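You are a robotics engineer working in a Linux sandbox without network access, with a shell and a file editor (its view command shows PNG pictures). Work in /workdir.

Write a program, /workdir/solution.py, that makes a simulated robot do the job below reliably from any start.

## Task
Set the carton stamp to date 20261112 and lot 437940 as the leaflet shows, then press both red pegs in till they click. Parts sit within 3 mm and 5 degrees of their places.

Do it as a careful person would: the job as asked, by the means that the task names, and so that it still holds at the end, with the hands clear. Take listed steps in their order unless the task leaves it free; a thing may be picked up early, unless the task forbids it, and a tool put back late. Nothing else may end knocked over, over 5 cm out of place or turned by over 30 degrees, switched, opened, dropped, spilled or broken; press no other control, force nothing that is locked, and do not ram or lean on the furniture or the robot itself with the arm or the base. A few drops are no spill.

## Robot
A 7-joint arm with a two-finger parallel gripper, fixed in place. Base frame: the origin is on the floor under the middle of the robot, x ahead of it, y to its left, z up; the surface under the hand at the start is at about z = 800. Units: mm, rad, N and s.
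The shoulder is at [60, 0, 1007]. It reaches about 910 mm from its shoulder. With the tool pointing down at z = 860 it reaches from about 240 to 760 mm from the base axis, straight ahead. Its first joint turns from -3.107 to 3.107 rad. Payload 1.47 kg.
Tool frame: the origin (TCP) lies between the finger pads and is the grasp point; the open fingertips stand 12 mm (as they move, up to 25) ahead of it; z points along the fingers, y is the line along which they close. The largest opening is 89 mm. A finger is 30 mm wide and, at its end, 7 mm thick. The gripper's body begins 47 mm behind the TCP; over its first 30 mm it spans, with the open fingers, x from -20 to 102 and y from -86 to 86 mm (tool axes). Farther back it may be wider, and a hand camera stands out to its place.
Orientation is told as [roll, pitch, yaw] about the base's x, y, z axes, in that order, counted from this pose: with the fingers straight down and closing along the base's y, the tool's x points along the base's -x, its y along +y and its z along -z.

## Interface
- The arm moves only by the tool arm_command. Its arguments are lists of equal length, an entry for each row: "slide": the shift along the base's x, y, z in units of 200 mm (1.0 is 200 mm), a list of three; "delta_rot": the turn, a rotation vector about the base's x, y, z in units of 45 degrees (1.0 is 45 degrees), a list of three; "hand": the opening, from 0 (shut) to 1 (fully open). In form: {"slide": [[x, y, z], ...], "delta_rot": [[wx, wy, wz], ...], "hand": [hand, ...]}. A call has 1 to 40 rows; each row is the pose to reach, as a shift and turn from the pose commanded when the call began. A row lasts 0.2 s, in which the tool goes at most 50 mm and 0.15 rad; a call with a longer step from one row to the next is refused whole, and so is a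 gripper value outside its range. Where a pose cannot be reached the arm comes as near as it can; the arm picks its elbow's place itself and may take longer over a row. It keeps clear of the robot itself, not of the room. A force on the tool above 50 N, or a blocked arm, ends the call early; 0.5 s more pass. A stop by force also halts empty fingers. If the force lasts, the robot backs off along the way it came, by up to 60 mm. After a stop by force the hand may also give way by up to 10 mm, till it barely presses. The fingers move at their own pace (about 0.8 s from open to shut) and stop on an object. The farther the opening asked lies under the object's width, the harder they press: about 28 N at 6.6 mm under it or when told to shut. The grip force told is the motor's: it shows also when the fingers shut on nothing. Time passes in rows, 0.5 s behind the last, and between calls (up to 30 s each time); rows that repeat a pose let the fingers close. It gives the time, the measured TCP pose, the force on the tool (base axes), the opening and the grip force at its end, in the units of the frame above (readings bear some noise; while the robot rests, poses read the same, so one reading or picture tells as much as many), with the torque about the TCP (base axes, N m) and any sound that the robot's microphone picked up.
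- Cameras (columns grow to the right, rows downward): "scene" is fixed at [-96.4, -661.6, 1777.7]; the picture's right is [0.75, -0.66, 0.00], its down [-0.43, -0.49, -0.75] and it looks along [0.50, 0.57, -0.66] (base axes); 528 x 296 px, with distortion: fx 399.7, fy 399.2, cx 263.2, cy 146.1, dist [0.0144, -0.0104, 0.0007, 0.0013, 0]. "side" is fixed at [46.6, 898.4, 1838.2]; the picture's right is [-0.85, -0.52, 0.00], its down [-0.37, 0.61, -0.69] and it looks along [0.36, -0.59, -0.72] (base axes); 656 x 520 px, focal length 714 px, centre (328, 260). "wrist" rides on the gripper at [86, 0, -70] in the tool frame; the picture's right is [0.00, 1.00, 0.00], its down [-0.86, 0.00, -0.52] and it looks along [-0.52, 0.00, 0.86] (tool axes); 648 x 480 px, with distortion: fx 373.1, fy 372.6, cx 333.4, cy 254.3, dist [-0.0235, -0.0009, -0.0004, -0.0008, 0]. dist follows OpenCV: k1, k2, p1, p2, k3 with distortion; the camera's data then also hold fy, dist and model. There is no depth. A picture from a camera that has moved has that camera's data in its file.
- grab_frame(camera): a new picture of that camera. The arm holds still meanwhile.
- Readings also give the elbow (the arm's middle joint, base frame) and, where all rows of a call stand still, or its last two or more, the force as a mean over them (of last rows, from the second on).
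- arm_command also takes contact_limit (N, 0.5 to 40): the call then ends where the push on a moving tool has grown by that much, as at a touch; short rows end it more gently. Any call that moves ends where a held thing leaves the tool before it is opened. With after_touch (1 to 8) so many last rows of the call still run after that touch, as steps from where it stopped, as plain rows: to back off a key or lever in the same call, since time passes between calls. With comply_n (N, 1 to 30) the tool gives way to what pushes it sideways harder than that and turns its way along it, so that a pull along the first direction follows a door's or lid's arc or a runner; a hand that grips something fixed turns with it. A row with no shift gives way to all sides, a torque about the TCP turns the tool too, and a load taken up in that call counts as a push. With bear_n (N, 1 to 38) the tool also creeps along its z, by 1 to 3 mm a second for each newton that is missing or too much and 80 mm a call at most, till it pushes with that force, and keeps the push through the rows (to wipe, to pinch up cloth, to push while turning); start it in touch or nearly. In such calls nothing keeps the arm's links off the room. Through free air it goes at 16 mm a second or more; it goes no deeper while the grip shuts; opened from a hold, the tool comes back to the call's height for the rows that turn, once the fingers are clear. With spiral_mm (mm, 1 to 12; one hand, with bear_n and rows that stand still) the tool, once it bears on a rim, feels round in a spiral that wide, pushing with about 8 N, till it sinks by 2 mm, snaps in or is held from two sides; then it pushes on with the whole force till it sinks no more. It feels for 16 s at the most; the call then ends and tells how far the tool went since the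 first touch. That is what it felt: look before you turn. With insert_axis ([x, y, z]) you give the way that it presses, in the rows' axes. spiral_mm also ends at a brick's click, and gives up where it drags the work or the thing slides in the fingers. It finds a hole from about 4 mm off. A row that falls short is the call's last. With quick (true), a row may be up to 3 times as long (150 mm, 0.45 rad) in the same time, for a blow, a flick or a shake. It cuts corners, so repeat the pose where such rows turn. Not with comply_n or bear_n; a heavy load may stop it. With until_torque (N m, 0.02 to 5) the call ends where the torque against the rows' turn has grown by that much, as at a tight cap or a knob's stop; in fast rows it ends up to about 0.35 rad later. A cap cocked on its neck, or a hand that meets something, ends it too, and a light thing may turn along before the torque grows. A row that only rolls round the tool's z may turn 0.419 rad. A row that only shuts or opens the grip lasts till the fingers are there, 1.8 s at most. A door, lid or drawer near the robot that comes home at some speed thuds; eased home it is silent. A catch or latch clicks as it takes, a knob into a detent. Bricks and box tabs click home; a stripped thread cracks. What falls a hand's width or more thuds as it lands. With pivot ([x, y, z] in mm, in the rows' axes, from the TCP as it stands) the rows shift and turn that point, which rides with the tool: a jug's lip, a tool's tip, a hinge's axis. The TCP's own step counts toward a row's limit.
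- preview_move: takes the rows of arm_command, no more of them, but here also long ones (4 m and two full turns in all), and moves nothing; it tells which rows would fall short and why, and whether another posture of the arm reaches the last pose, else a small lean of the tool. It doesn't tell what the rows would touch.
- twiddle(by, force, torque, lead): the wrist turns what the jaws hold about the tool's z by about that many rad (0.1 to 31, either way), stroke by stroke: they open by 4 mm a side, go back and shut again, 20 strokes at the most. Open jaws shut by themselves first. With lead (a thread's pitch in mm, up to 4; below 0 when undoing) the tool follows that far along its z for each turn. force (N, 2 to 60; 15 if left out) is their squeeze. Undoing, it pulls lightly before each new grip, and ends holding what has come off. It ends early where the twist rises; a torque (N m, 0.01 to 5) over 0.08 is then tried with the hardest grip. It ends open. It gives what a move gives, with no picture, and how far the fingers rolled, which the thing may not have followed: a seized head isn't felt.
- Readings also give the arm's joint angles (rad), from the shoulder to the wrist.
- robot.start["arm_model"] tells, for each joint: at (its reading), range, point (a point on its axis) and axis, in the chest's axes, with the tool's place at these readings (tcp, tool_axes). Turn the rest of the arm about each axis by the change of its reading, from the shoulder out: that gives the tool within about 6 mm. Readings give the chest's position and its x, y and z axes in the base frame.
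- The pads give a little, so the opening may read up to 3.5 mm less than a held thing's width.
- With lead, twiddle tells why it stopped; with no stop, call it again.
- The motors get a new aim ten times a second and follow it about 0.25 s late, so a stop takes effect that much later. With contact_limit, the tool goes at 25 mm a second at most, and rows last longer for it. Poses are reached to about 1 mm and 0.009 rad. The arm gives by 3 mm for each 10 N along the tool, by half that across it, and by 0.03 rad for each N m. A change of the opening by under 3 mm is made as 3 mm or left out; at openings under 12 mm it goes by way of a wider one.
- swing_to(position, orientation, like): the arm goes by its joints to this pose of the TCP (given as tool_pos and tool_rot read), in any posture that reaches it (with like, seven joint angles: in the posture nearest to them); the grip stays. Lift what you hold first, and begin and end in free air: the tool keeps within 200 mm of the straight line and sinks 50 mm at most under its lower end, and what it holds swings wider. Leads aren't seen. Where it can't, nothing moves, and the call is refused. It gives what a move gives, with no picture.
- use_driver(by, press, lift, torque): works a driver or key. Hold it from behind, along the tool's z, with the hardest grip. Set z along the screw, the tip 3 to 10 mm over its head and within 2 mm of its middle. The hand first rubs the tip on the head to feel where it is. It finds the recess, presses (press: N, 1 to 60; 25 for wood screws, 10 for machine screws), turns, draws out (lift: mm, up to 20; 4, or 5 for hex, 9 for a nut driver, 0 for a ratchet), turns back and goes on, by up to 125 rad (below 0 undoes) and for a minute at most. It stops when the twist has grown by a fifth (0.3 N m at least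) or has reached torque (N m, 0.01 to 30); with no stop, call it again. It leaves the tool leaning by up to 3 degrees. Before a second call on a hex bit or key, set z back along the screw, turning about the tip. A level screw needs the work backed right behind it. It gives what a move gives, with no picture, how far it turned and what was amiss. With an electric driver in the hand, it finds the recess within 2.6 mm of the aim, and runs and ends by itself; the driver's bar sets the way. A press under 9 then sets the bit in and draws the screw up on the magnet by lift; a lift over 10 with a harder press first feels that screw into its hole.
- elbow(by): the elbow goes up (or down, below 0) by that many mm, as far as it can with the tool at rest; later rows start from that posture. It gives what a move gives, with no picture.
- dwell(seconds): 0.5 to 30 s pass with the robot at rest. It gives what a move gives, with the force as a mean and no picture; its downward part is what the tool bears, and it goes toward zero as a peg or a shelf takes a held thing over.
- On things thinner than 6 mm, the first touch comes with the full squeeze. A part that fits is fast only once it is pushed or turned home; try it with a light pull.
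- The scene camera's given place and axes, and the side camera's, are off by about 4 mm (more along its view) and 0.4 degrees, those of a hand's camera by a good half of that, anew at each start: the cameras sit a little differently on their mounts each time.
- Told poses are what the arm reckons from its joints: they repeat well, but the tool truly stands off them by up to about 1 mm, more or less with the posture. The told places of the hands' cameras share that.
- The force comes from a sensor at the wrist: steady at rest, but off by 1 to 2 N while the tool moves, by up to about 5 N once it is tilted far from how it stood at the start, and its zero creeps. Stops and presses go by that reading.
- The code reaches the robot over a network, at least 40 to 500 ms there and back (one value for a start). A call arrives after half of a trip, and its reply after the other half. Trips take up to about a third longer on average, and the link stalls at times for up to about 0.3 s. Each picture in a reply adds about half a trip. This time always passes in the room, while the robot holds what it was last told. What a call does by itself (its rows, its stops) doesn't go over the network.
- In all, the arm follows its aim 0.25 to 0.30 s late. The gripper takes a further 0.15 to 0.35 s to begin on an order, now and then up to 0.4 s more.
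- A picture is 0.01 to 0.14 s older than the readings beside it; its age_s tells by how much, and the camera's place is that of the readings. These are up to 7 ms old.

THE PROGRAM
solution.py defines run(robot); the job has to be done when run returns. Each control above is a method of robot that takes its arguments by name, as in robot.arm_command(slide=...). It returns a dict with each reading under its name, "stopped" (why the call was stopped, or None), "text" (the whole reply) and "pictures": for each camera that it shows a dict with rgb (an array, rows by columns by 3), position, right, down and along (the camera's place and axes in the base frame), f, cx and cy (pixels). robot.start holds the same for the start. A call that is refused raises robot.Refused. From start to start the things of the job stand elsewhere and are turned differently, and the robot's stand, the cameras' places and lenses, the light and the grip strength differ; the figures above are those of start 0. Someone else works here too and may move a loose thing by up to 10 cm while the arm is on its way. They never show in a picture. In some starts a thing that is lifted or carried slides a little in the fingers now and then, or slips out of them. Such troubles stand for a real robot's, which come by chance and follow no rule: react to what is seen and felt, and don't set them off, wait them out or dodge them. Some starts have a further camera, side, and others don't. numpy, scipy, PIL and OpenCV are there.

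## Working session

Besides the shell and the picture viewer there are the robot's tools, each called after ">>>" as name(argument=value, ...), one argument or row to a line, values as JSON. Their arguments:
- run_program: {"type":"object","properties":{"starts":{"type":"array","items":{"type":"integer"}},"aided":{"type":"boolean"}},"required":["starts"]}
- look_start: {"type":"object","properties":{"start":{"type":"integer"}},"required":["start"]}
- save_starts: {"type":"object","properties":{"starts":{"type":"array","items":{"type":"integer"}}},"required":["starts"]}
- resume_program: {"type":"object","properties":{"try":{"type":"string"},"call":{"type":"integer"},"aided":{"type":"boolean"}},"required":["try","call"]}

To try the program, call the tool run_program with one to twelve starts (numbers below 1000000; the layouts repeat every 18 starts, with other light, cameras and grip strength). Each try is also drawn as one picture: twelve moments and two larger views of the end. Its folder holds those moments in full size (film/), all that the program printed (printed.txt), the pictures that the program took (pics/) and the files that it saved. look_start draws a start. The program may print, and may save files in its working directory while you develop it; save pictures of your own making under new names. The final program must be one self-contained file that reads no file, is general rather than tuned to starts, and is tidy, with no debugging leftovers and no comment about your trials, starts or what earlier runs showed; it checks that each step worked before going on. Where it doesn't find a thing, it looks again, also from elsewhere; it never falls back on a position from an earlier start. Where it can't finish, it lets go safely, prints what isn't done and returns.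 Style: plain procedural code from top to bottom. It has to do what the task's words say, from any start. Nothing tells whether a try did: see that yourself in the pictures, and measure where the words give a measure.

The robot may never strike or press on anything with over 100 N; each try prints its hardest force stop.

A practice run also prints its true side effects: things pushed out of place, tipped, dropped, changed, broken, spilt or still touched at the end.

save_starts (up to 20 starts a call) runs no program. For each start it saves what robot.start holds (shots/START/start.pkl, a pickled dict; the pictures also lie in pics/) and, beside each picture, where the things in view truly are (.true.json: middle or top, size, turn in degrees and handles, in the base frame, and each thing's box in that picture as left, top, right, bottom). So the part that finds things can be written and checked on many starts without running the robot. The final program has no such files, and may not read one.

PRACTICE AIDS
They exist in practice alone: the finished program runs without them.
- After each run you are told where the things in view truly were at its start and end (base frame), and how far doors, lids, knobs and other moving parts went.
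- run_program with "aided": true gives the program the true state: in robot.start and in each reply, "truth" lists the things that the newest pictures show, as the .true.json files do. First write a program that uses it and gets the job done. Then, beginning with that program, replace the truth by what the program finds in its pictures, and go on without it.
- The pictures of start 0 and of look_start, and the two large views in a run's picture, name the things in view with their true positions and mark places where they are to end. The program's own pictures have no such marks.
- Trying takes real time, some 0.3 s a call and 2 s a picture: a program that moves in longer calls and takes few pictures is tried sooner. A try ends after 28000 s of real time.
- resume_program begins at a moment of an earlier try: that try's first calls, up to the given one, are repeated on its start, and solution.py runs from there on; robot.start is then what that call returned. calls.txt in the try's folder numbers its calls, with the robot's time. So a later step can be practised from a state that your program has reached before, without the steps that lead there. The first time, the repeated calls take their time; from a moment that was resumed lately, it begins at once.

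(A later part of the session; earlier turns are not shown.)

```bash
cd /workdir && cat pg.sh && ./pg.sh 013 60 4 6 | cut -c1-210
```

```text
#!/bin/bash
for r in "${@:3}"; do echo "== $r"; awk '/examine peg/{f=1} f{print}' runs/$1_start$r/trace.txt | grep -v " frame 0\.\| grip 0\|new block\|gone block None\|SHORT stopped in row [0-9]*: touch\|SHORT None.*, 1[0-9]\.[0-9]\] \[\|SHORT None.*, [5-9]\.[0-9]\] \[\| gripped 0\.[3-9]" | awk '/ press / && !/snap/ && !/stopped/ {p=$0; n++; next} {if(p!=""){print p, "(" n ")"; p=""; n=0} print}' | sed 's/  */ /g; s/\[.mean force.*//; s/SHORT stopped in row [0-9]*: /S:/' | cut -c1-112 | head -$2; done
== 4
433s L72 examine peg None [702. 27. 814.]
444s L76 identify peg None 0.0 [0.65 0.64 0.38 0.37 0.36] [703.9 29.3 809.3] [-1. 0. -0.]
450s L77 take peg 0.74 True [-0.5 0.4 0. ] [703. 30. 809.] lean 60 open 41
466s L79 down [ 0.9 0.2 -0.1] [-0.9, 0.3, 3.3] lean 31 0
471s L80 take peg 0.77 True [0. 0.7 0. ] [561. -9. 815.] lean 0 open 41
492s L82 S:the force on the tool changed by as much as was asked; the commanded pose now lies on the row's line,
492s L82 in (30.5, 8) [ 0. 0.4 18.3] [-0.7 0.2 10.1] [0.3, 1.7, 1.7] lean 0 ["stopped in row 6: the force on the
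495s L82 bear [-0.7 0.9 8.6] [-0.9, 2.6, 7.2] 
502s L82 spiral [-1.2 0.8 5.4] [-0.2, 1.2, 1.3] 
505s L83 sits 0.75 [-0.1 0.9 5.4] 0.9
517s L84 press [ 3.4 -0.4 -2.5] 5.4 [-4.9, 1.9, 32.5] [] (7)
519s L84 press [ 0.3 0.1 -6.4] 5.4 [-1.8, -0.1, 2.8] ['heard: snap', 'stops so far: 1, the hardest at 67 N', 'st
520s L84 examine peg None [ 485. -307. 814.]
534s L88 identify peg None 0.0 [0.62 0.61 0.34 0.31 0.22] [ 485.6 -304.7 809.8] [-1. 0. -0.03]
542s L89 take peg 0.0 True [0. 0. 0.] [ 486. -305. 810.] lean 62 open 41
542s L89 examine peg None [ 486. -305. 810.]
552s L93 identify peg None 0.0 [0.66 0.65 0.42 0.28 0.22] [ 485.7 -304.4 809.8] [-1. 0.01 -0.03]
559s L94 take peg 0.0 True [0. 0. 0.] [ 486. -304. 810.] lean 61 open 41
559s L94 examine peg None [ 486. -304. 810.]
568s L98 identify peg None 0.0 [0.68 0.68 0.39 0.32 0.24] [ 485.8 -304.5 809.7] [-1. 0. -0.03]
575s L99 take peg 0.0 True [0. 0. 0.] [ 486. -304. 810.] lean 62 open 41
575s L99 examine peg None [ 486. -304. 810.]
584s L103 identify peg None 0.0 [0.68 0.66 0.44 0.29 0.28] [ 485.7 -304.4 809.6] [-1. 0.01 -0.03]
592s L104 take peg 0.0 True [0. 0. 0.] [ 486. -304. 810.] lean 62 open 41
592s L104 examine peg None [ 486. -304. 810.]
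601s L108 identify peg None 0.0 [0.67 0.67 0.46 0.29 0.29] [ 485.8 -304.6 809.9] [-1. 0.01 -0.02]
608s L109 take peg 0.0 True [0. 0. 0.] [ 486. -305. 810.] lean 61 open 41
608s L109 examine peg None [ 486. -305. 810.]
618s L113 identify peg None 0.0 [0.68 0.63 0.41 0.4 0.29] [ 485.6 -304.4 809.6] [-1. 0. -0.03]
625s L114 take peg 0.0 True [0. 0. 0.] [ 486. -304. 810.] lean 61 open 41
625s L114 examine peg None [ 486. -304. 810.]
634s L118 identify peg None 0.0 [0.63 0.63 0.41 0.32 0.29] [ 485.8 -304.2 809.6] [-1. 0. -0.03]
641s L119 take peg 0.0 True [0. 0. 0.] [ 486. -304. 810.] lean 62 open 41
641s L119 examine peg None [ 486. -304. 810.]
650s L123 identify peg None 0.0 [0.64 0.64 0.41 0.39 0.27] [ 485.8 -304.4 809.7] [-1. 0.01 -0.03]
658s L124 take peg 0.0 True [0. 0. 0.] [ 486. -304. 810.] lean 62 open 41
658s L124 examine peg None [ 486. -304. 810.]
667s L128 identify peg None 0.0 [0.69 0.68 0.45 0.35 0.31] [ 485.8 -304.4 809.8] [-1. 0.01 -0.03]
674s L129 take peg 0.0 True [0. 0. 0.] [ 486. -304. 810.] lean 62 open 41
674s L129 examine peg None [ 486. -304. 810.]
683s L133 identify peg None 0.0 [0.69 0.68 0.41 0.41 0.3 ] [ 485.9 -304.3 809.9] [-1. 0.01 -0.03]
690s L134 take peg 0.0 True [0. 0. 0.] [ 486. -304. 810.] lean 62 open 41
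690s L134 examine peg None [ 486. -304. 810.]
699s L138 identify peg None 0.0 [0.65 0.64 0.41 0.4 0.32] [ 485.8 -304.3 809.7] [-1. 0.01 -0.03]
707s L139 take peg 0.0 True [0. 0. 0.] [ 486. -304. 810.] lean 61 open 41
707s L139 examine peg None [ 486. -304. 810.]
716s L143 identify peg None 0.0 [0.66 0.63 0.4 0.31 0.27] [ 485.8 -304.4 809.8] [-1. 0.01 -0.03]
723s L144 take peg 0.0 True [0. 0. 0.] [ 486. -304. 810.] lean 62 open 41
723s L144 examine peg None [ 486. -304. 810.]
732s L148 identify peg None 0.0 [0.69 0.68 0.4 0.32 0.23] [ 485.8 -304.3 809.7] [-1. 0.01 -0.04]
740s L149 take peg 0.0 True [0. 0. 0.] [ 486. -304. 810.] lean 62 open 41
740s L149 examine peg None [ 486. -304. 810.]
749s L153 identify peg None 0.0 [0.65 0.65 0.39 0.32 0.23] [ 485.8 -304.4 810. ] [-1. 0.01 -0.01]
756s L154 take peg 0.0 True [0. 0. 0.] [ 486. -304. 810.] lean 61 open 41
756s L154 examine peg None [ 486. -304. 810.]
765s L158 identify peg None 0.0 [0.66 0.64 0.45 0.29 0.29] [ 485.9 -304.3 809.8] [-1. 0.01 -0.03]
773s L159 take peg 0.0 True [0. 0. 0.] [ 486. -304. 810.] lean 62 open 41
773s L159 examine peg None [ 486. -304. 810.]
782s L163 identify peg None 0.0 [0.65 0.63 0.42 0.31 0.31] [ 486.1 -304.2 810.1] [-1. 0.01 -0.05]
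789s L164 take peg 0.0 True [0. 0. 0.] [ 486. -304. 810.] lean 63 open 41
== 6
458s L72 examine peg None [470. 129. 814.]
472s L76 identify peg None 0.0 [0.58 0.58 0.39 0.3 0.19] [472.9 129.9 809.6] [-1. -0. -0.04]
480s L77 take peg 0.67 True [-0.4 -0.6 0. ] [472. 129. 810.] lean 3 open 41
494s L79 down [-0. 0.2 -0.7] [0.5, -0.3, 2.0] lean 0 90
503s L80 take peg 0.57 True [-0.6 0.7 0. ] [560. 111. 810.] lean 60 open 41
513s L81 S:the held thing left the tool; the commanded pose is now the measured one [ 0.6 0.5 -0.4] [-1.3, 0.7, 
513s L81 LOST None [558. 93. 882.] stopped in row 4: the held thing left the tool; the commanded pose is now the
523s L84 new peg [556. 110. 814.] 382
523s L84 examine peg None [556. 110. 814.]
539s L88 identify peg None 0.0 [0.61 0.59 0.42 0.33 0.24] [556.4 112.1 809.8] [-1. 0.01 -0.02]
544s L89 take peg 0.23 True [-0.1 0.1 0. ] [557. 112. 810.] lean 61 open 41
544s L89 examine peg None [557. 112. 810.]
554s L93 identify peg None 0.0 [0.59 0.58 0.36 0.34 0.24] [556.4 112.4 810.1] [-1. 0.01 -0.04]
562s L94 take peg 0.47 True [-0.2 0.1 0. ] [556. 113. 810.] lean 62 open 41
580s L96 S:the force on the tool changed by as much as was asked; the commanded pose now lies on the row's line,
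580s L96 down [ 0.2 -0.5 -0.1] [0.7, -0.9, 0.7] lean 30 0
585s L97 take peg 0.63 True [ 0.1 -0.1 0. ] [530. 139. 815.] lean 0 open 41
608s L99 S:the force on the tool changed by as much as was asked; the commanded pose now lies on the row's line,
608s L99 in (30.5, 8) [-0. -0.5 18.6] [-0.6 0.9 7.8] [0.4, 0.2, 0.4] lean 0 ["stopped in row 8: the force on the
611s L100 sits 0.35 [-0.2 -0.5 6.6] 0.5
624s L103 sits 0.41 [0. 0. 4.] 1.3
638s L104 press [ 1.9 2.2 -3.3] 6.0 [1.6, 1.3, 15.0] [] (7)
640s L104 press [ 2.4 2.7 -5.2] 6.0 [2.9, 2.7, 18.3] ['heard: snap']
646s L104 examine peg None [577. 541. 814.]
661s L108 identify peg None 0.0 [0.62 0.62 0.27 0.27 0.2 ] [580.3 542.7 809.9] [-1. -0. -0.03]
661s L108 BLOCKED None [580. 543. 810.]
661s L108 examine peg None [580. 543. 810.]
676s L112 identify peg None 0.0 [0.66 0.65 0.42 0.38 0.24] [580.2 542.7 810.1] [-1. 0. -0.02]
676s L112 BLOCKED None [580. 543. 810.]
676s L112 examine peg None [580. 543. 810.]
692s L116 identify peg None 0.0 [0.65 0.65 0.35 0.32 0.2 ] [580.3 542.8 809.9] [-1. -0.01 -0.02]
692s L116 BLOCKED None [580. 543. 810.]
692s L116 examine peg None [580. 543. 810.]
707s L120 identify peg None 0.0 [0.67 0.67 0.41 0.31 0.23] [580.3 542.7 810. ] [-1. -0. -0.02]
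707s L120 BLOCKED None [580. 543. 810.]
707s L120 examine peg None [580. 543. 810.]
722s L124 identify peg None 0.0 [0.66 0.66 0.34 0.3 0.22] [580.2 542.8 810. ] [-1. -0. -0.02]
722s L124 BLOCKED None [580. 543. 810.]
722s L124 examine peg None [580. 543. 810.]
737s L128 identify peg None 0.0 [0.67 0.66 0.41 0.3 0.21] [580.2 542.7 810. ] [-1. 0. -0.03]
737s L128 BLOCKED None [580. 543. 810.]
737s L128 examine peg None [580. 543. 810.]
752s L132 identify peg None 0.0 [0.68 0.66 0.35 0.33 0.25] [580.3 542.9 810.1] [-1. 0. -0.02]
752s L132 BLOCKED None [580. 543. 810.]
752s L132 examine peg None [580. 543. 810.]
768s L136 identify peg None 0.0 [0.69 0.69 0.43 0.32 0.25] [580.2 542.5 810.1] [-1. 0. -0.02]
768s L136 BLOCKED None [580. 543. 810.]
768s L136 examine peg None [580. 543. 810.]
783s L140 identify peg None 0.0 [0.64 0.64 0.35 0.32 0.24] [580.2 543. 810. ] [-1. -0.01 -0.02]
783s L140 BLOCKED None [580. 543. 810.]
783s L140 examine peg None [580. 543. 810.]
799s L144 identify peg None 0.0 [0.73 0.71 0.48 0.28 0.23] [580.2 542.6 810. ] [-1. 0. -0.02]
799s L144 BLOCKED None [580. 543. 810.]
799s L144 examine peg None [580. 543. 810.]
814s L148 identify peg None 0.0 [0.66 0.65 0.34 0.29 0.28] [580.3 542.9 809.9] [-1. -0. -0.03]
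814s L148 BLOCKED None [580. 543. 810.]
814s L148 examine peg None [580. 543. 810.]
830s L152 identify peg None 0.0 [0.68 0.68 0.45 0.42 0.22] [580.2 542.6 810.2] [-1. 0. -0.02]
830s L152 BLOCKED None [580. 543. 810.]
830s L152 examine peg None [580. 543. 810.]
```

```bash
cd /workdir && cat src/p1.py
```

```text
"""Sets the carton stamp to its date and lot and locks both rows with the red pegs.

Poses are 4 x 4 matrices in the base frame; lengths are in mm and angles in rad.
The frame's x runs along its rows and its y away from its label. A part's origin
is the foot of its shank, its z points to its head and its y to the top of its digit.
"""
from itertools import product
from operator import itemgetter
from types import SimpleNamespace as Record

import cv2
import numpy as np
from scipy.spatial.transform import Rotation

DATE = '20261112'
LOT = '437940'

TABLE = 800.0
PITCH = 24.0
DATE_ROW, LOT_ROW = 30.5, -25.5
SEAT = 5.0
RIM = 18.0
ON_RIM = 8.3
HOVER = 52.0
RELEASE = 8.0
PEG_TRAVEL = 6.0
SPARES = '58'
DOWN = np.diag([-1.0, 1.0, -1.0, 1.0])

# Shapes as boxes, each given by its lowest and its highest corner.
SHANK = [(-8.55, -12.5, 1.8), (8.55, 12.5, 13)]
LOT_BLOCK = [(-106, -39.5, 17.4), (-62, -11.5, 34)]
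SHAPES = {
    'block': np.array([SHANK, [(-9.7, -13.8, 13.3), (9.7, 13.8, 28.8)]]),
    'peg': np.array([SHANK, [(-10, -14, 13), (10, 14, 20.7)], [(-6.5, -6.5, 20.7), (6.5, 6.5, 40)]]),
    'frame': np.array([[(-122, -59, 0), (122, 59, 17.4)], LOT_BLOCK]),
    'leaflet': np.array([[(-210, 0, z), (210, 20 + z / 2, z + 19)] for z in range(0, 300, 19)]),
    'carton': np.array([[(-255, -6, 0), (255, 680, 108)]]),
    'board': np.array([[(-90, -70, 0), (90, 70, 7.5)]]),
}
LEAFLET_LEAN = np.radians(30)

# Outlines of the raised digits in tenths of a millimetre; a second or third outline is a hole.
UNDERLINE = '-70,-122 70,-122 70,-102 -70,-102'
DIGITS = {
    '0': ['-9,118 -30,108 -42,96 -52,79 -62,44 -62,10 -58,-17 -44,-48 -17,-69 7,-72 34,-59 51,-34 '
          '59,-5 60,43 53,73 39,97 12,117', '-1,81 15,70 24,35 21,-12 4,-34 -16,-27 -26,8 -26,35 -16,71'],
    '1': ['17,117 -17,117 -17,-74 17,-74'],
    '2': ['-43,109 -59,96 -59,53 -43,69 -28,80 -9,82 8,69 11,50 1,18 -64,-74 59,-74 59,-40 0,-40 '
          '34,11 46,58 39,86 22,107 7,114 -23,116'],
    '3': ['-17,119 -51,108 -51,76 -26,83 -2,81 10,67 8,53 -3,44 -25,40 -24,9 -1,6 12,-8 13,-23 -5,-40 '
          '-29,-38 -54,-26 -54,-61 -23,-73 9,-71 38,-50 49,-15 34,26 45,54 41,89 25,108'],
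    '4': ['29,125 -67,10 -67,-15 9,-15 10,-74 46,-74 47,-16 65,-16 65,22 47,23 46,123'],
    '5': ['-44,119 -45,17 -19,18 1,13 14,2 17,-17 8,-31 -8,-40 -32,-38 -57,-25 -58,-60 -25,-73 11,-70 '
          '41,-48 52,-6 41,26 9,48 -11,52 -11,85 44,86 43,118'],
    '6': ['14,117 -12,99 -38,68 -52,43 -62,-6 -49,-49 -31,-65 -7,-72 32,-62 47,-47 55,-25 50,11 34,30 '
          '13,39 -12,41 2,65 33,92', '-21,3 -7,7 12,3 21,-11 17,-32 2,-40 -14,-37 -27,-10'],
    '7': ['66,115 -60,115 -60,83 12,82 -49,-60 -20,-74'],
    '8': ['-4,118 -36,106 -53,84 -58,60 -42,23 -62,-18 -47,-55 -19,-71 1,-74 37,-63 59,-31 59,-4 40,25 '
          '59,57 54,84 38,106', '-12,5 11,5 25,-15 14,-38 -5,-41 -22,-30 -26,-13',
          '-10,82 10,82 23,65 16,47 -3,41 -21,54'],
    '9': ['3,114 -35,103 -48,91 -58,50 -52,32 -36,12 9,-1 -1,-20 -36,-51 -14,-75 8,-59 38,-24 55,12 '
          '60,43 56,69 44,92 33,104', '-21,72 -5,81 13,76 22,66 23,44 5,35 -12,38 -24,52'],
}

# Colours as ranges of log(R/G) and log(G/B), counted from the cream of the type blocks.
COLOURS = {
    'block': (-0.07, 0.09, -0.05, 0.13),
    'peg': (0.55, 4.0, -0.5, 0.5),
    'brass': (0.0, 0.4, 0.42, 1.2),
    'blue': (-3.0, -0.25, -3.0, -0.3),
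    'wood': (0.25, 0.55, 0.1, 0.42),
    'card': (0.1, 0.28, 0.1, 0.35),
    'paper': (-0.07, 0.3, -0.09, 1.2),
}
BRASS = np.array([0.165, 0.575])

# The height map's corner, cell size and (columns, rows).
MAP_CORNER = np.array([-300.0, -1000.0])
MAP_CELL = 1.5
MAP_SIZE = (1060, 1330)

world = Record()


class Stuck(Exception):
    """The job can't go on."""


# ---------------------------------------------------------------- geometry

def pose(shift=(0, 0, 0), turn=(0, 0, 0)):
    """One pose, or a stack of them, from shifts and rotation vectors."""
    shift, turn = np.broadcast_arrays(np.asarray(shift, float), np.asarray(turn, float))
    result = np.zeros(shift.shape[:-1] + (4, 4))
    result[..., :3, :3] = Rotation.from_rotvec(turn.copy()).as_matrix()
    result[..., :3, 3] = shift
    result[..., 3, 3] = 1
    return result


def place(poses, points):
    return np.asarray(points, float) @ np.swapaxes(poses[..., :3, :3], -1, -2) + poses[..., None, :3, 3]


def raised(poses, height):
    return pose((0, 0, height)) @ poses


def turn_between(start, end):
    return Rotation.from_matrix(end[..., :3, :3] @ np.swapaxes(start[..., :3, :3], -1, -2)).as_rotvec()


def length(vectors):
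    return np.linalg.norm(vectors, axis=-1)


def corners(box):
    return np.array(list(product(*np.transpose(box))), float)


def middle(thing):
    return place(thing.pose, [(0, 0, 15)])[0]


def pocket_pose(pocket):
    return world.frame.pose @ pose(((pocket[1] - 4) * PITCH, pocket[0], SEAT))


def fingertip(opening):
    return np.interp(opening, [28, 36, 44, 60, 89], [25.1, 24.5, 23.6, 21, 12.4])


def lean(poses):
    """The angle between a pose's z and straight up."""
    return np.arccos(np.clip(poses[..., 2, 2], -1, 1))


def new_thing(kind, where, digit=None):
    return Record(kind=kind, pose=where, digit=digit, boxes=SHAPES[kind], known=True, sure=True,
                  examined=False, pocket=None, sightings=[], failures=0)


def doubt(part, point):
    """Keeps no more of a part than that it lies about at a point."""
    part.pose, part.boxes = pose(point - (0, 0, 15)), np.array([[(-19, -19, 0), (19, 19, 31)]])
    part.known, part.sure, part.examined, part.digit, part.pocket = False, False, False, None, None


def things():
    return [thing for thing in (world.frame, world.leaflet) if thing] + world.parts


def loose_parts():
    return [part for part in world.parts if not part.pocket and part is not world.held]


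def forget(part):
    world.parts = [other for other in world.parts if other is not part]


def outlines(digit):
    return [np.array([point.split(',') for point in text.split()], float) / 10
            for text in [UNDERLINE] + DIGITS[digit]]


def along_loop(points, spacing):
    """Points spread along a closed polygon, each with the direction of its side."""
    points = np.asarray(points, float)
    samples = []
    for start, end in zip(points, np.roll(points, -1, 0)):
        count = max(1, int(length(end - start) / spacing))
        for share in (np.arange(count) + 1) / (count + 1):
            samples.append(np.r_[start + share * (end - start), (end - start) / length(end - start)])
    return samples


def along_rectangle(x0, x1, y0, y1, z, spacing):
    return along_loop([(x0, y0, z), (x1, y0, z), (x1, y1, z), (x0, y1, z)], spacing)


def model_edges(kind, digit):
    """Points on the edges of a thing that show in pictures, with their directions."""
    if (kind, digit) in world.edges:
        return world.edges[kind, digit]
    edges = []
    if kind == 'frame':
        edges += along_rectangle(-122, 122, -59, 59, 17.4, 5) + along_rectangle(-122, 122, -59, 59, 0.3, 8)
        edges += along_rectangle(-75.3, 75.3, -56.3, -43, 17.8, 5) + along_rectangle(-106, -62, -39.5, -11.5, 34, 5)
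        for y, first in ((DATE_ROW, 0), (LOT_ROW, 2)):
            for x in (np.arange(first, 9) - 4) * PITCH:
                edges += along_rectangle(x - 9, x + 9, y - 13, y + 13, 17.4, 6)
    elif kind == 'leaflet':
        edges += along_loop([(-210, 0, 0), (210, 0, 0), (210, 0, 303), (-210, 0, 303)], 10)
    else:
        for (x0, y0, z0), (x1, y1, z1) in SHAPES[kind][:2]:
            edges += along_rectangle(x0, x1, y0, y1, z0, 3.2)
            edges += [np.r_[x, y, z, 0, 0, 1] for x in (x0, x1) for y in (y0, y1) for z in np.arange(z0 + 2, z1 - 1, 3)]
        edges += along_rectangle(x0, x1, y0, y1, z1, 3.2)
    if kind == 'peg':
        edges += along_loop([(7.5 * np.cos(a), 7.5 * np.sin(a), 39.4) for a in np.arange(0, 6.2, np.pi / 10)], 3)
    if digit:
        for outline in outlines(digit):
            edges += along_loop(np.c_[outline, np.full(len(outline), 29.6)], 2.5)
    world.edges[kind, digit] = np.array(edges)
    return world.edges[kind, digit]


# ---------------------------------------------------------------- pictures

def make_view(picture, fingers=None):
    """An undistorted picture with its camera. Only the wrist's pictures have fingers."""
    lens = np.array([[picture['f'], 0, picture['cx']], [0, picture.get('fy', picture['f']), picture['cy']], [0, 0, 1]])
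    rgb = np.ascontiguousarray(picture['rgb'])
    maps = cv2.initUndistortRectifyMap(lens, np.array(picture.get('dist', [0] * 5), float), None, lens,
                                       rgb.shape[1::-1], cv2.CV_32FC1)
    rgb = cv2.GaussianBlur(cv2.remap(rgb, *maps, cv2.INTER_CUBIC, borderMode=cv2.BORDER_REPLICATE), (0, 0), 0.6)
    axes = Rotation.from_matrix(np.c_[picture['right'], picture['down'], picture['along']])
    return Record(rgb=rgb, lens=lens, pose=pose(picture['position'], axes.as_rotvec()), fingers=fingers)


def finger_shape(tool, opening):
    tip, inner = fingertip(opening), opening / 2 - 1
    boxes = np.array([[(-15, inner, tip - 14), (15, inner + 8.5, tip)],
                      [(-15, inner, -25), (15, inner + 15, tip - 11)],
                      [(-18, inner, -32), (18, inner + 28, -12)],
                      [(-18, inner, -55), (18, inner + 46, -28)]])
    return Record(pose=tool, boxes=np.vstack([boxes, np.sort(boxes * (1, -1, 1), axis=1)]))


def camera(view):
    return view.pose @ world.camera_error if view.fingers else view.pose


def projection(view):
    return view.lens @ np.linalg.inv(camera(view))[:3]


def project(view, points):
    matrix = projection(view)
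    seen = points @ matrix[:, :3].T + matrix[:, 3]
    return np.where(seen[..., 2:] > 10, seen[..., :2] / np.maximum(seen[..., 2:], 10), -1e4)


def in_picture(view, pixels, margin):
    return ((pixels > margin) & (pixels < np.array(view.rgb.shape[1::-1]) - 1 - margin)).all(-1)


def pixel_on_level(view, pixel, level):
    eye = camera(view)
    ray = eye[:3, :3] @ np.linalg.solve(view.lens, np.r_[pixel, 1])
    return eye[:3, 3] + ray * (level - eye[2, 3]) / min(ray[2], -0.05)


def flatten(view, image, plane, cell, size):
    """Resamples an image of the view onto a grid in the x-y plane of a pose."""
    warp = projection(view) @ plane[:, [0, 1, 3]] @ np.diag([cell, cell, 1])
    return cv2.warpPerspective(image, warp, size, flags=cv2.INTER_LINEAR | cv2.WARP_INVERSE_MAP)


def well_seen(view, corner, cell, count):
    """The cells of a level grid that the view looks down on steeply enough."""
    x, y, z = camera(view)[:3, 3] - corner
    steps = np.arange(count) * cell
    return np.hypot(steps - x, steps[:, None] - y) < 1.35 * z


def silhouette(view, shapes, grow):
    mask = np.zeros(view.rgb.shape[:2], np.uint8)
    for shape in shapes:
        for box in shape.boxes:
            points = corners(box + [[-grow], [grow]])
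            points = (points[:, None, None] * 2 + points[:, None] + points).reshape(-1, 3) / 4
            pixels = project(view, place(shape.pose, points))
            pixels = pixels[pixels[:, 0] != -1e4]
            if len(pixels) > 2:
                cv2.fillConvexPoly(mask, cv2.convexHull(pixels.round().astype(np.int32)), 1)
    return mask


def hidden(view, points):
    """Which points lie behind a known thing or a finger."""
    result = np.zeros(len(points), bool)
    for shape in [thing for thing in things() if thing.known] + [view.fingers]:
        local = place(np.linalg.inv(shape.pose), np.vstack([points, camera(view)[:3, 3]]))
        start, ray = local[:-1], local[-1] - local[:-1] + 1e-9
        near = (shape.boxes[:, None, 0] + 0.2 - start) / ray
        far = (shape.boxes[:, None, 1] - 0.2 - start) / ray
        result |= (np.minimum(near, far).max(2).clip(0) < np.maximum(near, far).min(2).clip(None, 1)).any(0)
    return result


def chroma(rgb):
    logs = np.log(rgb.astype(np.float32) + 2)
    return logs[..., :2] - logs[..., 1:]


def colour_mask(view, colour):
    ratios = chroma(cv2.GaussianBlur(view.rgb, (0, 0), 0.7)) - world.cream.astype(np.float32)
    red_low, red_high, yellow_low, yellow_high = COLOURS[colour]
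    mask = cv2.inRange(ratios, (red_low, yellow_low), (red_high, yellow_high)) > 0
    mask &= (view.rgb.max(2) > 28) & (view.rgb[..., 2] < 251)
    return cv2.morphologyEx(mask.astype(np.uint8), cv2.MORPH_OPEN, np.ones((3, 3), np.uint8))


def disc(radius):
    return cv2.getStructuringElement(cv2.MORPH_ELLIPSE, (2 * int(radius) + 1,) * 2)


def blobs(mask, least):
    count, _, stats, centres = cv2.connectedComponentsWithStats(mask)
    return [(centres[i], stats[i, 4]) for i in range(1, count) if stats[i, 4] >= least]


# ---------------------------------------------------------------- fitting shapes to pictures

def gather_evidence(probes, views):
    """Pairs each probe (points, colour, weight) with a map of each view that is high on that colour."""
    evidence = []
    for view in views:
        clear = 1.0 - silhouette(view, [view.fingers] if view.fingers else [], 1.5)
        for points, colour, weight in probes:
            mask = cv2.morphologyEx(colour_mask(view, colour), cv2.MORPH_CLOSE, disc(3))
            image = cv2.GaussianBlur(weight * (2.0 * mask - 1) * clear, (0, 0), 1.5)
            evidence.append((view, points, image.astype(np.float32)))
    return evidence


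def climb(poses, evidence, steps, keep):
    """Moves many guessed poses about till their probe points show the right colours; best first."""
    def score(guesses):
        return sum(cv2.remap(image, project(view, place(guesses, points)).astype(np.float32), None,
                             cv2.INTER_LINEAR).mean(1) for view, points, image in evidence)

    scores = score(poses)
    for turn in range(100):
        best = np.argsort(-scores)[:max(keep, int(400 * 0.96 ** turn))]
        poses, scores = poses[best], scores[best]
        jumps = world.random.normal(size=(len(poses), 6)) * steps * 0.978 ** turn
        tried = pose(poses[:, :3, 3] + jumps[:, :3], jumps[:, 3:]) @ pose(-poses[:, :3, 3]) @ poses
        tried_scores = score(tried)
        better = tried_scores > scores
        poses[better], scores[better] = tried[better], tried_scores[better]
    best = np.argsort(-scores)
    return poses[best], scores[best]


def find_edges(view, thing, reach):
    """For each visible edge point: its normal in the picture, the edge found along it, its strength."""
    edges = model_edges(thing.kind, thing.digit)
    points = place(thing.pose, edges[:, :3])
    pixels = project(view, points)
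    along = project(view, place(thing.pose, edges[:, :3] + edges[:, 3:])) - pixels
    visible = in_picture(view, pixels, 3 + reach) & (length(along) > 0.2) & ~hidden(view, points)
    if not visible.any():
        return np.zeros((0, 3)), np.zeros((0, 2)), np.zeros(0), np.zeros(0)
    pixels, along = pixels[visible], along[visible] / length(along[visible])[:, None]
    normal = along[:, ::-1] * (-1, 1)
    offsets = np.arange(-reach - 1, reach + 1.01, 0.5)
< truncated lines 360-435 >
...windows ** 2 @ masks.T - (windows @ masks.T) ** 2 / count, 25 * count))
    return (windows @ faces.T).reshape(-1, 10, 36) / spread[:, None]


def standing_blocks(view):
    """Black digits that face up in a view, as (digit, yaw, middle of the face); the red ones are feet."""
    corner = pixel_on_level(view, view.lens[:2, 2], TABLE + 29.5) - (450, 450, 0)
    placed = [thing for thing in things() if thing.pocket or thing is world.held or thing is world.leaflet]
    cream = colour_mask(view, 'block') * (1 - silhouette(view, [view.fingers] + placed, 1))
    cream, red, grey = [flatten(view, image, pose(corner), 1, (900, 900))
                        for image in (255 * cream, 255 * colour_mask(view, 'peg'), view.rgb[..., 0])]
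    ink = (grey < 0.6 * cv2.dilate(grey, np.ones((7, 7), np.uint8))).astype(np.float32)
    cream = cv2.morphologyEx(cream, cv2.MORPH_CLOSE, np.ones((7, 7), np.uint8))
    likely = (cv2.blur(cream, (17, 17)) > 200) & (cv2.blur(ink, (13, 13)) > 0.17) & (cv2.blur(red, (13, 13)) < 12)
    likely &= well_seen(view, corner, 1, 900)
    rows, columns = np.nonzero(likely[17:-17, 17:-17])
    if not len(rows):
        return []
    windows = np.lib.stride_tricks.sliding_window_view(grey, (35, 35))
    scores = np.vstack([match_digits(windows[rows[i:i + 2000], columns[i:i + 2000]]).reshape(-1, 360)
                        for i in range(0, len(rows), 2000)])
    best, result = scores.max(1), []
    while best.max() > 0.72:
        i = best.argmax()
        digit, angle = divmod(scores[i].argmax(), 36)
        result.append((str(digit), np.radians(10 * angle), corner + (columns[i] + 17, rows[i] + 17, 0)))
        best[np.hypot(rows - rows[i], columns - columns[i]) < 16] = 0
    return result


def face_reading(part, views):
    """The digit on a part's head in the views that face it: (digit, turned by half a turn, score)."""
    scores = []
    face = part.pose @ pose((0, 0, 29.5))
    for view in views:
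        sight = camera(view)[:3, 3] - face[:3, 3]
        points = place(face, list(product((-6, 0, 6), (-10, 0, 10), [0])))
        clear = in_picture(view, project(view, points), 3) & ~hidden(view, points)
        if sight @ face[:3, 2] > 0.35 * length(sight) and clear.all():
            grey = flatten(view, view.rgb[..., 1], face @ pose((-19, -19, 0)), 1, (39, 39))
            windows = np.lib.stride_tricks.sliding_window_view(grey, (35, 35)).reshape(-1, 35, 35)
            scores.append(match_digits(windows)[:, :, ::18].max(0))
    if not scores:
        return None, False, 0.0
    scores = np.mean(scores, 0)
    digit, turned = divmod(scores.argmax(), 2)
    return str(digit), bool(turned), scores.max()


# ---------------------------------------------------------------- finding things

def find_frame(views):
    """The frame's rough pose, from its blue LOT block and its brass; None where it doesn't show."""
    lot = np.mean(LOT_BLOCK, 0)
    guesses = [pose(pixel_on_level(view, centre, TABLE + lot[2]), (0, 0, yaw)) @ pose(-lot)
               for view in views
               for centre, _ in blobs(cv2.morphologyEx(colour_mask(view, 'blue'), cv2.MORPH_CLOSE, disc(3)), 12)
               for yaw in np.arange(0, 6.2, np.pi / 18)]
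    guesses = [guess for guess in guesses if length(guess[:2, 3]) < 1100]
    if not guesses:
        return None
    brass = [(x, y, RIM) for x in np.linspace(-116, 116, 13) for y in (2, 53)]
    brass += [(x, y, RIM) for x in (-116, 116) for y in (-53, -35, -15, 15, 35)]
    around = np.array(along_rectangle(-134, 134, -71, 71, 9, 20))[:, :3]
    blue = list(product((-102, -84, -66), (-36, -15), [34]))
    probes = [(brass, 'brass', 1.0), (around, 'brass', -1.0), (blue, 'blue', 0.5)]
    poses, scores = climb(np.array(guesses), gather_evidence(probes, views), (5, 5, 0, 0, 0, 0.06), 20)
    print('find_frame', poses[0][:2, 3].round(), scores[0].round(2), len(views))  #D
    return poses[0] if scores[0] > 0.7 else None


def balance_colours(views):
    points = place(world.frame.pose, [(x, y, RIM) for x in range(-100, 101, 10) for y in (0, 5, 52)])
    samples = []
    for view in views:
        pixels = project(view, points)
        columns, rows = pixels[in_picture(view, pixels, 2) & ~hidden(view, points)].round().astype(int).T
        samples += list(chroma(view.rgb[rows, columns]))
    world.cream = np.median(samples, 0) - BRASS


def find_furniture(views):
    """Finds what the hand has to keep clear of: the leaflet, the nearer carton and the two boards."""
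    def guesses(reaches, yaws):
        return np.array([pose(world.shoulder * (1, 1, 0), (0, 0, bearing)) @ pose((reach, 0, TABLE), (0, 0, yaw))
                         for reach in reaches for bearing in np.arange(-1.2, 2.2, 50 / reach) for yaw in yaws])

    def best(poses, colour, inside, around, also=()):
        probes = [(inside, colour, 1.0), (around, colour, -1.0)] + [(inside, other, 0.7) for other in also]
        return climb(poses, gather_evidence(probes, views), (16, 16, 0, 0, 0, 0.07), 40)

    spread = guesses(range(560, 1050, 45), np.arange(-2.4, -0.7, 0.2)) @ pose(turn=(-LEAFLET_LEAN, 0, 0))
    fits = []
    while len(fits) < 4 and not any(share > 0.33 for share, _ in fits):
        poses, scores = best(
            spread, 'paper', [(x, 0, 8) for x in range(-200, 201, 25)] + list(product((-200, 200), [0], range(30, 200, 25))),
            [(x, -12, -7) for x in range(-200, 201, 25)] + list(product((-222, 222), [0], range(5, 175, 25))),
            ['block'])
        leaflet = new_thing('leaflet', poses[0])
        fits.append((refine(leaflet, views, (8, 8, 0, 0, 0, 0.04), (9, 6, 4, 3, 2)), leaflet))
        spread = spread[length(spread[:, :2, 3] - poses[0][:2, 3]) > 130]
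        print('leaflet', leaflet.pose[:2, 3].round(), scores[0].round(2), round(fits[-1][0], 2))  #D
    share, leaflet = max(fits, key=itemgetter(0))
    world.leaflet = leaflet if share > 0.22 else None
    poses, scores = best(
        guesses(range(500, 1050, 55), np.arange(-1.6, 1.7, 0.25)), 'card',
        list(product(range(-235, 236, 47), [2], (12, 90))) + list(product((-235, 235), range(20, 200, 30), [100])),
        list(product(range(-235, 236, 25), [-12], [0])) + list(product((-258, 258), range(0, 200, 30), [100])))
    print('carton', poses[0][:2, 3].round(), scores[0].round(2))  #D
    world.furniture = [new_thing('carton', poses[0])] if scores[0] > 1.0 else []
    spread = guesses(range(300, 950, 50), np.arange(0, 3.1, 0.35))
    for _ in range(2):
        poses, scores = best(spread, 'wood', np.array(along_rectangle(-86, 86, -66, 66, 6, 15))[:, :3],
                             np.array(along_rectangle(-94, 94, -74, 74, 3, 15))[:, :3])
        print('board', poses[0][:2, 3].round(), scores[0].round(2))  #D
        if scores[0] > 1.5:
            world.furniture.append(new_thing('board', poses[0]))
        spread = spread[length(spread[:, :2, 3] - poses[0][:2, 3]) > 250]


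def coloured_share(part, view, mask):
    """How much of a part shows, by its colour or its edges, where it should be; None where the view can't tell."""
    points = place(part.pose, list(product((-6, 0, 6), (-9, 0, 9), (8, 17))))
    pixels = project(view, points)
    others = [view.fingers] + [thing for thing in things() if thing is not part and thing.kind != 'frame']
    if not in_picture(view, pixels, 12).all():
        return None
    columns, rows = pixels.round().astype(int).T
    clear = silhouette(view, others, 1)[rows, columns] == 0
    if clear.mean() < 0.6:
        return None
    share = mask[rows, columns][clear].mean()
    return 1.0 if share < 0.35 and part.known and fit_share(part, view) > 0.5 else share


def crossing(sightings):
    """The point nearest to the lines of sight (view, point), and the widest miss."""
    across, aims = [np.diag([0, 0, 0.002])], [sightings[-1][1]]
    for view, point in sightings:
        ray = point - camera(view)[:3, 3]
        across.append(np.eye(3) - np.outer(ray, ray) / (ray @ ray))
        aims.append(point)
    centre = np.linalg.solve(sum(across), sum(a @ b for a, b in zip(across, aims)))
    return centre, max(length(a @ (centre - b)) for a, b in zip(across, aims))


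def fit_share(thing, view):
    """How well a thing fits a view where it is thought to be; it is left there."""
    before = thing.pose
    share = refine(thing, [view], (1, 1, 0, 0, 0, 0.03), (3, 2, 1.5))
    thing.pose = before
    return share


def note_standing_blocks(view):
    for digit, yaw, face in standing_blocks(view):
        tops = [place(part.pose, [(0, 0, 29.5 if part.known else 15)])[0] for part in world.parts]
        near = [part for part, top in zip(world.parts, tops) if part.kind == 'block'
                and length(pixel_on_level(view, project(view, top), face[2]) - face) < (14 if part.known else 24)]
        if any(part.pocket or part is world.held or part.examined and fit_share(part, view) > 0.45 for part in near):
            continue
        block = new_thing('block', pose(face, (0, 0, yaw)) @ pose((0, 0, -29.5)), digit)
        block.sightings = [(view, face)]
        same = [part for part in near if part.digit == digit and length(turn_between(part.pose, block.pose)) < 0.5]
        if same:
            top, miss = crossing(same[0].sightings[-3:] + block.sightings)
            if miss < 2.5:
                block.sightings = same[0].sightings[-3:] + block.sightings
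                block.pose = pose(top, (0, 0, yaw)) @ pose((0, 0, -29.5))
        rivals = [fit_share(part, view) for part in near if part.sure and not same]
        others = [part for part in world.parts if all(part is not other for other in near)]
        before, world.parts = world.parts, others + [block]
        spread = (2, 2, 2, 0.05, 0.05, 0.15) if len(block.sightings) > 1 else (2, 2, 0, 0, 0, 0.15)
        share = refine(block, [seen for seen, _ in block.sightings], spread, (3, 2.5, 2, 1.5))
        block.sure = share > 0.56 and lean(block.pose) < 0.09
        block.share = share  #D
        if share < max([0.45] + [rival + 0.1 for rival in rivals]):
            world.parts = before
        elif same:
            vars(same[0]).update(vars(block), failures=same[0].failures)
            world.parts = others + same[:1]


def note_other_parts(view, masks):
    """Adds what has a part's colour but is no known part; it has yet to be examined."""
    explained = silhouette(view, [view.fingers] + [thing for thing in things() if thing.kind != 'frame'], 3)
    label = Record(pose=world.frame.pose, boxes=np.array([[(-76, -57, 17), (76, -42, 18)], LOT_BLOCK]))
    reflection = Record(pose=raised(world.frame.pose, -RIM), boxes=world.frame.boxes[:1])
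    explained |= silhouette(view, [label], 2) | (silhouette(view, [reflection], 1) > silhouette(view, [world.frame], 0))
    corner = pixel_on_level(view, view.lens[:2, 2], TABLE + 14) - (450, 450, 0)
    for kind, mask in masks.items():
        patches = cv2.morphologyEx(flatten(view, mask * (1 - explained), pose(corner), 1.5, (600, 600)),
                                   cv2.MORPH_CLOSE, disc(2))
        patches = cv2.morphologyEx(patches * well_seen(view, corner, 1.5, 600), cv2.MORPH_OPEN, disc(4))
        for centre, area in blobs(patches, 130):
            point = corner + np.r_[1.5 * centre, 0]
            taken = [middle(part) for part in world.parts if not part.known] + world.bare
            fresh = all(length(other - point) > 28 for other in taken)
            if fresh and area < 1800 and in_picture(view, project(view, point), 20) and 300 < length(point[:2]) < 1000:
                world.parts.append(new_thing(kind, None))
                doubt(world.parts[-1], point)
                log('new', kind, point.round(), area)  #D


def notice(views):
    """Brings the list of loose parts up to date with new pictures."""
    masks = [{kind: cv2.morphologyEx(colour_mask(view, kind), cv2.MORPH_CLOSE, disc(3)) for kind in ('block', 'peg')}
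             for view in views]
    for view in views:
        note_standing_blocks(view)
    for view, mask in zip(views, masks):
        note_other_parts(view, mask)
    for part in loose_parts():
        shares = [coloured_share(part, view, mask[part.kind]) for view, mask in zip(views, masks)]
        shares = [share for share in shares if share is not None]
        if shares and np.mean(shares[-2:]) < (0.35 if part.known else 0.15):
            print('gone', part.kind, part.digit, middle(part).round(), np.round(shares, 2))  #D
            forget(part)


def identify(part, views):
    """Finds the pose of a part that may lie any way from close views of it; False if none fits."""
    centre = middle(part)
    sightings = []
    for view in views:
        others = [view.fingers] + [thing for thing in things() if thing is not part and thing.kind != 'frame']
        mask = cv2.morphologyEx(colour_mask(view, part.kind), cv2.MORPH_CLOSE, disc(5))
        mask = cv2.morphologyEx(mask * (1 - silhouette(view, others, 0.5)), cv2.MORPH_OPEN, disc(5))
        points = [pixel_on_level(view, pixel, centre[2]) for pixel, _ in blobs(mask, 400)]
        sightings += [(view, point) for point in sorted(points, key=lambda p: length(p - centre))[:1]
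                      if length(point - centre) < 45]
    if len(sightings) < 2:
        return False
    centre = crossing(sightings)[0]
    part.boxes, part.digit, part.known, part.sightings = SHAPES[part.kind], None, True, []
    half = np.array([0, 0, 15 if part.kind == 'block' else 17.5])
    inner = np.vstack([corners(box + [[1.3], [-1.3]]) for box in part.boxes]) - half
    probes = gather_evidence([(inner, part.kind, 1.0)], views)
    starts = []
    for rest in np.pi / 2 * np.array([(0, 0, 0), (2, 0, 0), (1, 0, 0), (0, 1, 0)]):
        guesses = pose(centre, np.outer(np.arange(0, 6.28, np.pi / 36), (0, 0, 1))) @ pose(turn=rest)
        level = climb(guesses, probes, (1.5, 1.5, 1.5, 0, 0, 0.08), 20)[0]
        leaning = climb(level, probes, (1, 1, 1, 0.12, 0.12, 0.08), 20)[0]
        for found in (level[0], leaning[0]):
            for flip in range(2 if part.kind == 'block' else 1):
                starts.append(found @ pose(turn=(flip * np.pi, 0, 0)) @ pose(-half))
    results = []
    for part.pose in starts:
        quality = refine(part, views, (3, 3, 3, 0.15, 0.15, 0.15), (6, 4, 3, 2, 1.5))
        reading = face_reading(part, views) if part.kind == 'block' else (None, False, 0.0)
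        results.append((quality + 0.3 * max(0, reading[2] - 0.5), quality, part.pose, reading))
    _, quality, part.pose, (digit, turned, score) = max(results, key=lambda result: result[0])
    print('identify', part.kind, digit, round(score, 2), np.round(sorted([r[0] for r in results])[::-1][:5], 2), middle(part).round(1), part.pose[2, :3].round(2))  #D
    if score > 0.75:
        part.digit, part.pose = digit, part.pose @ pose(turn=(0, 0, np.pi * turned))
        refine(part, views, (1, 1, 1, 0.05, 0.05, 0.05), (2, 1.5))
    part.sure = part.examined = quality > 0.42
    return part.sure
```

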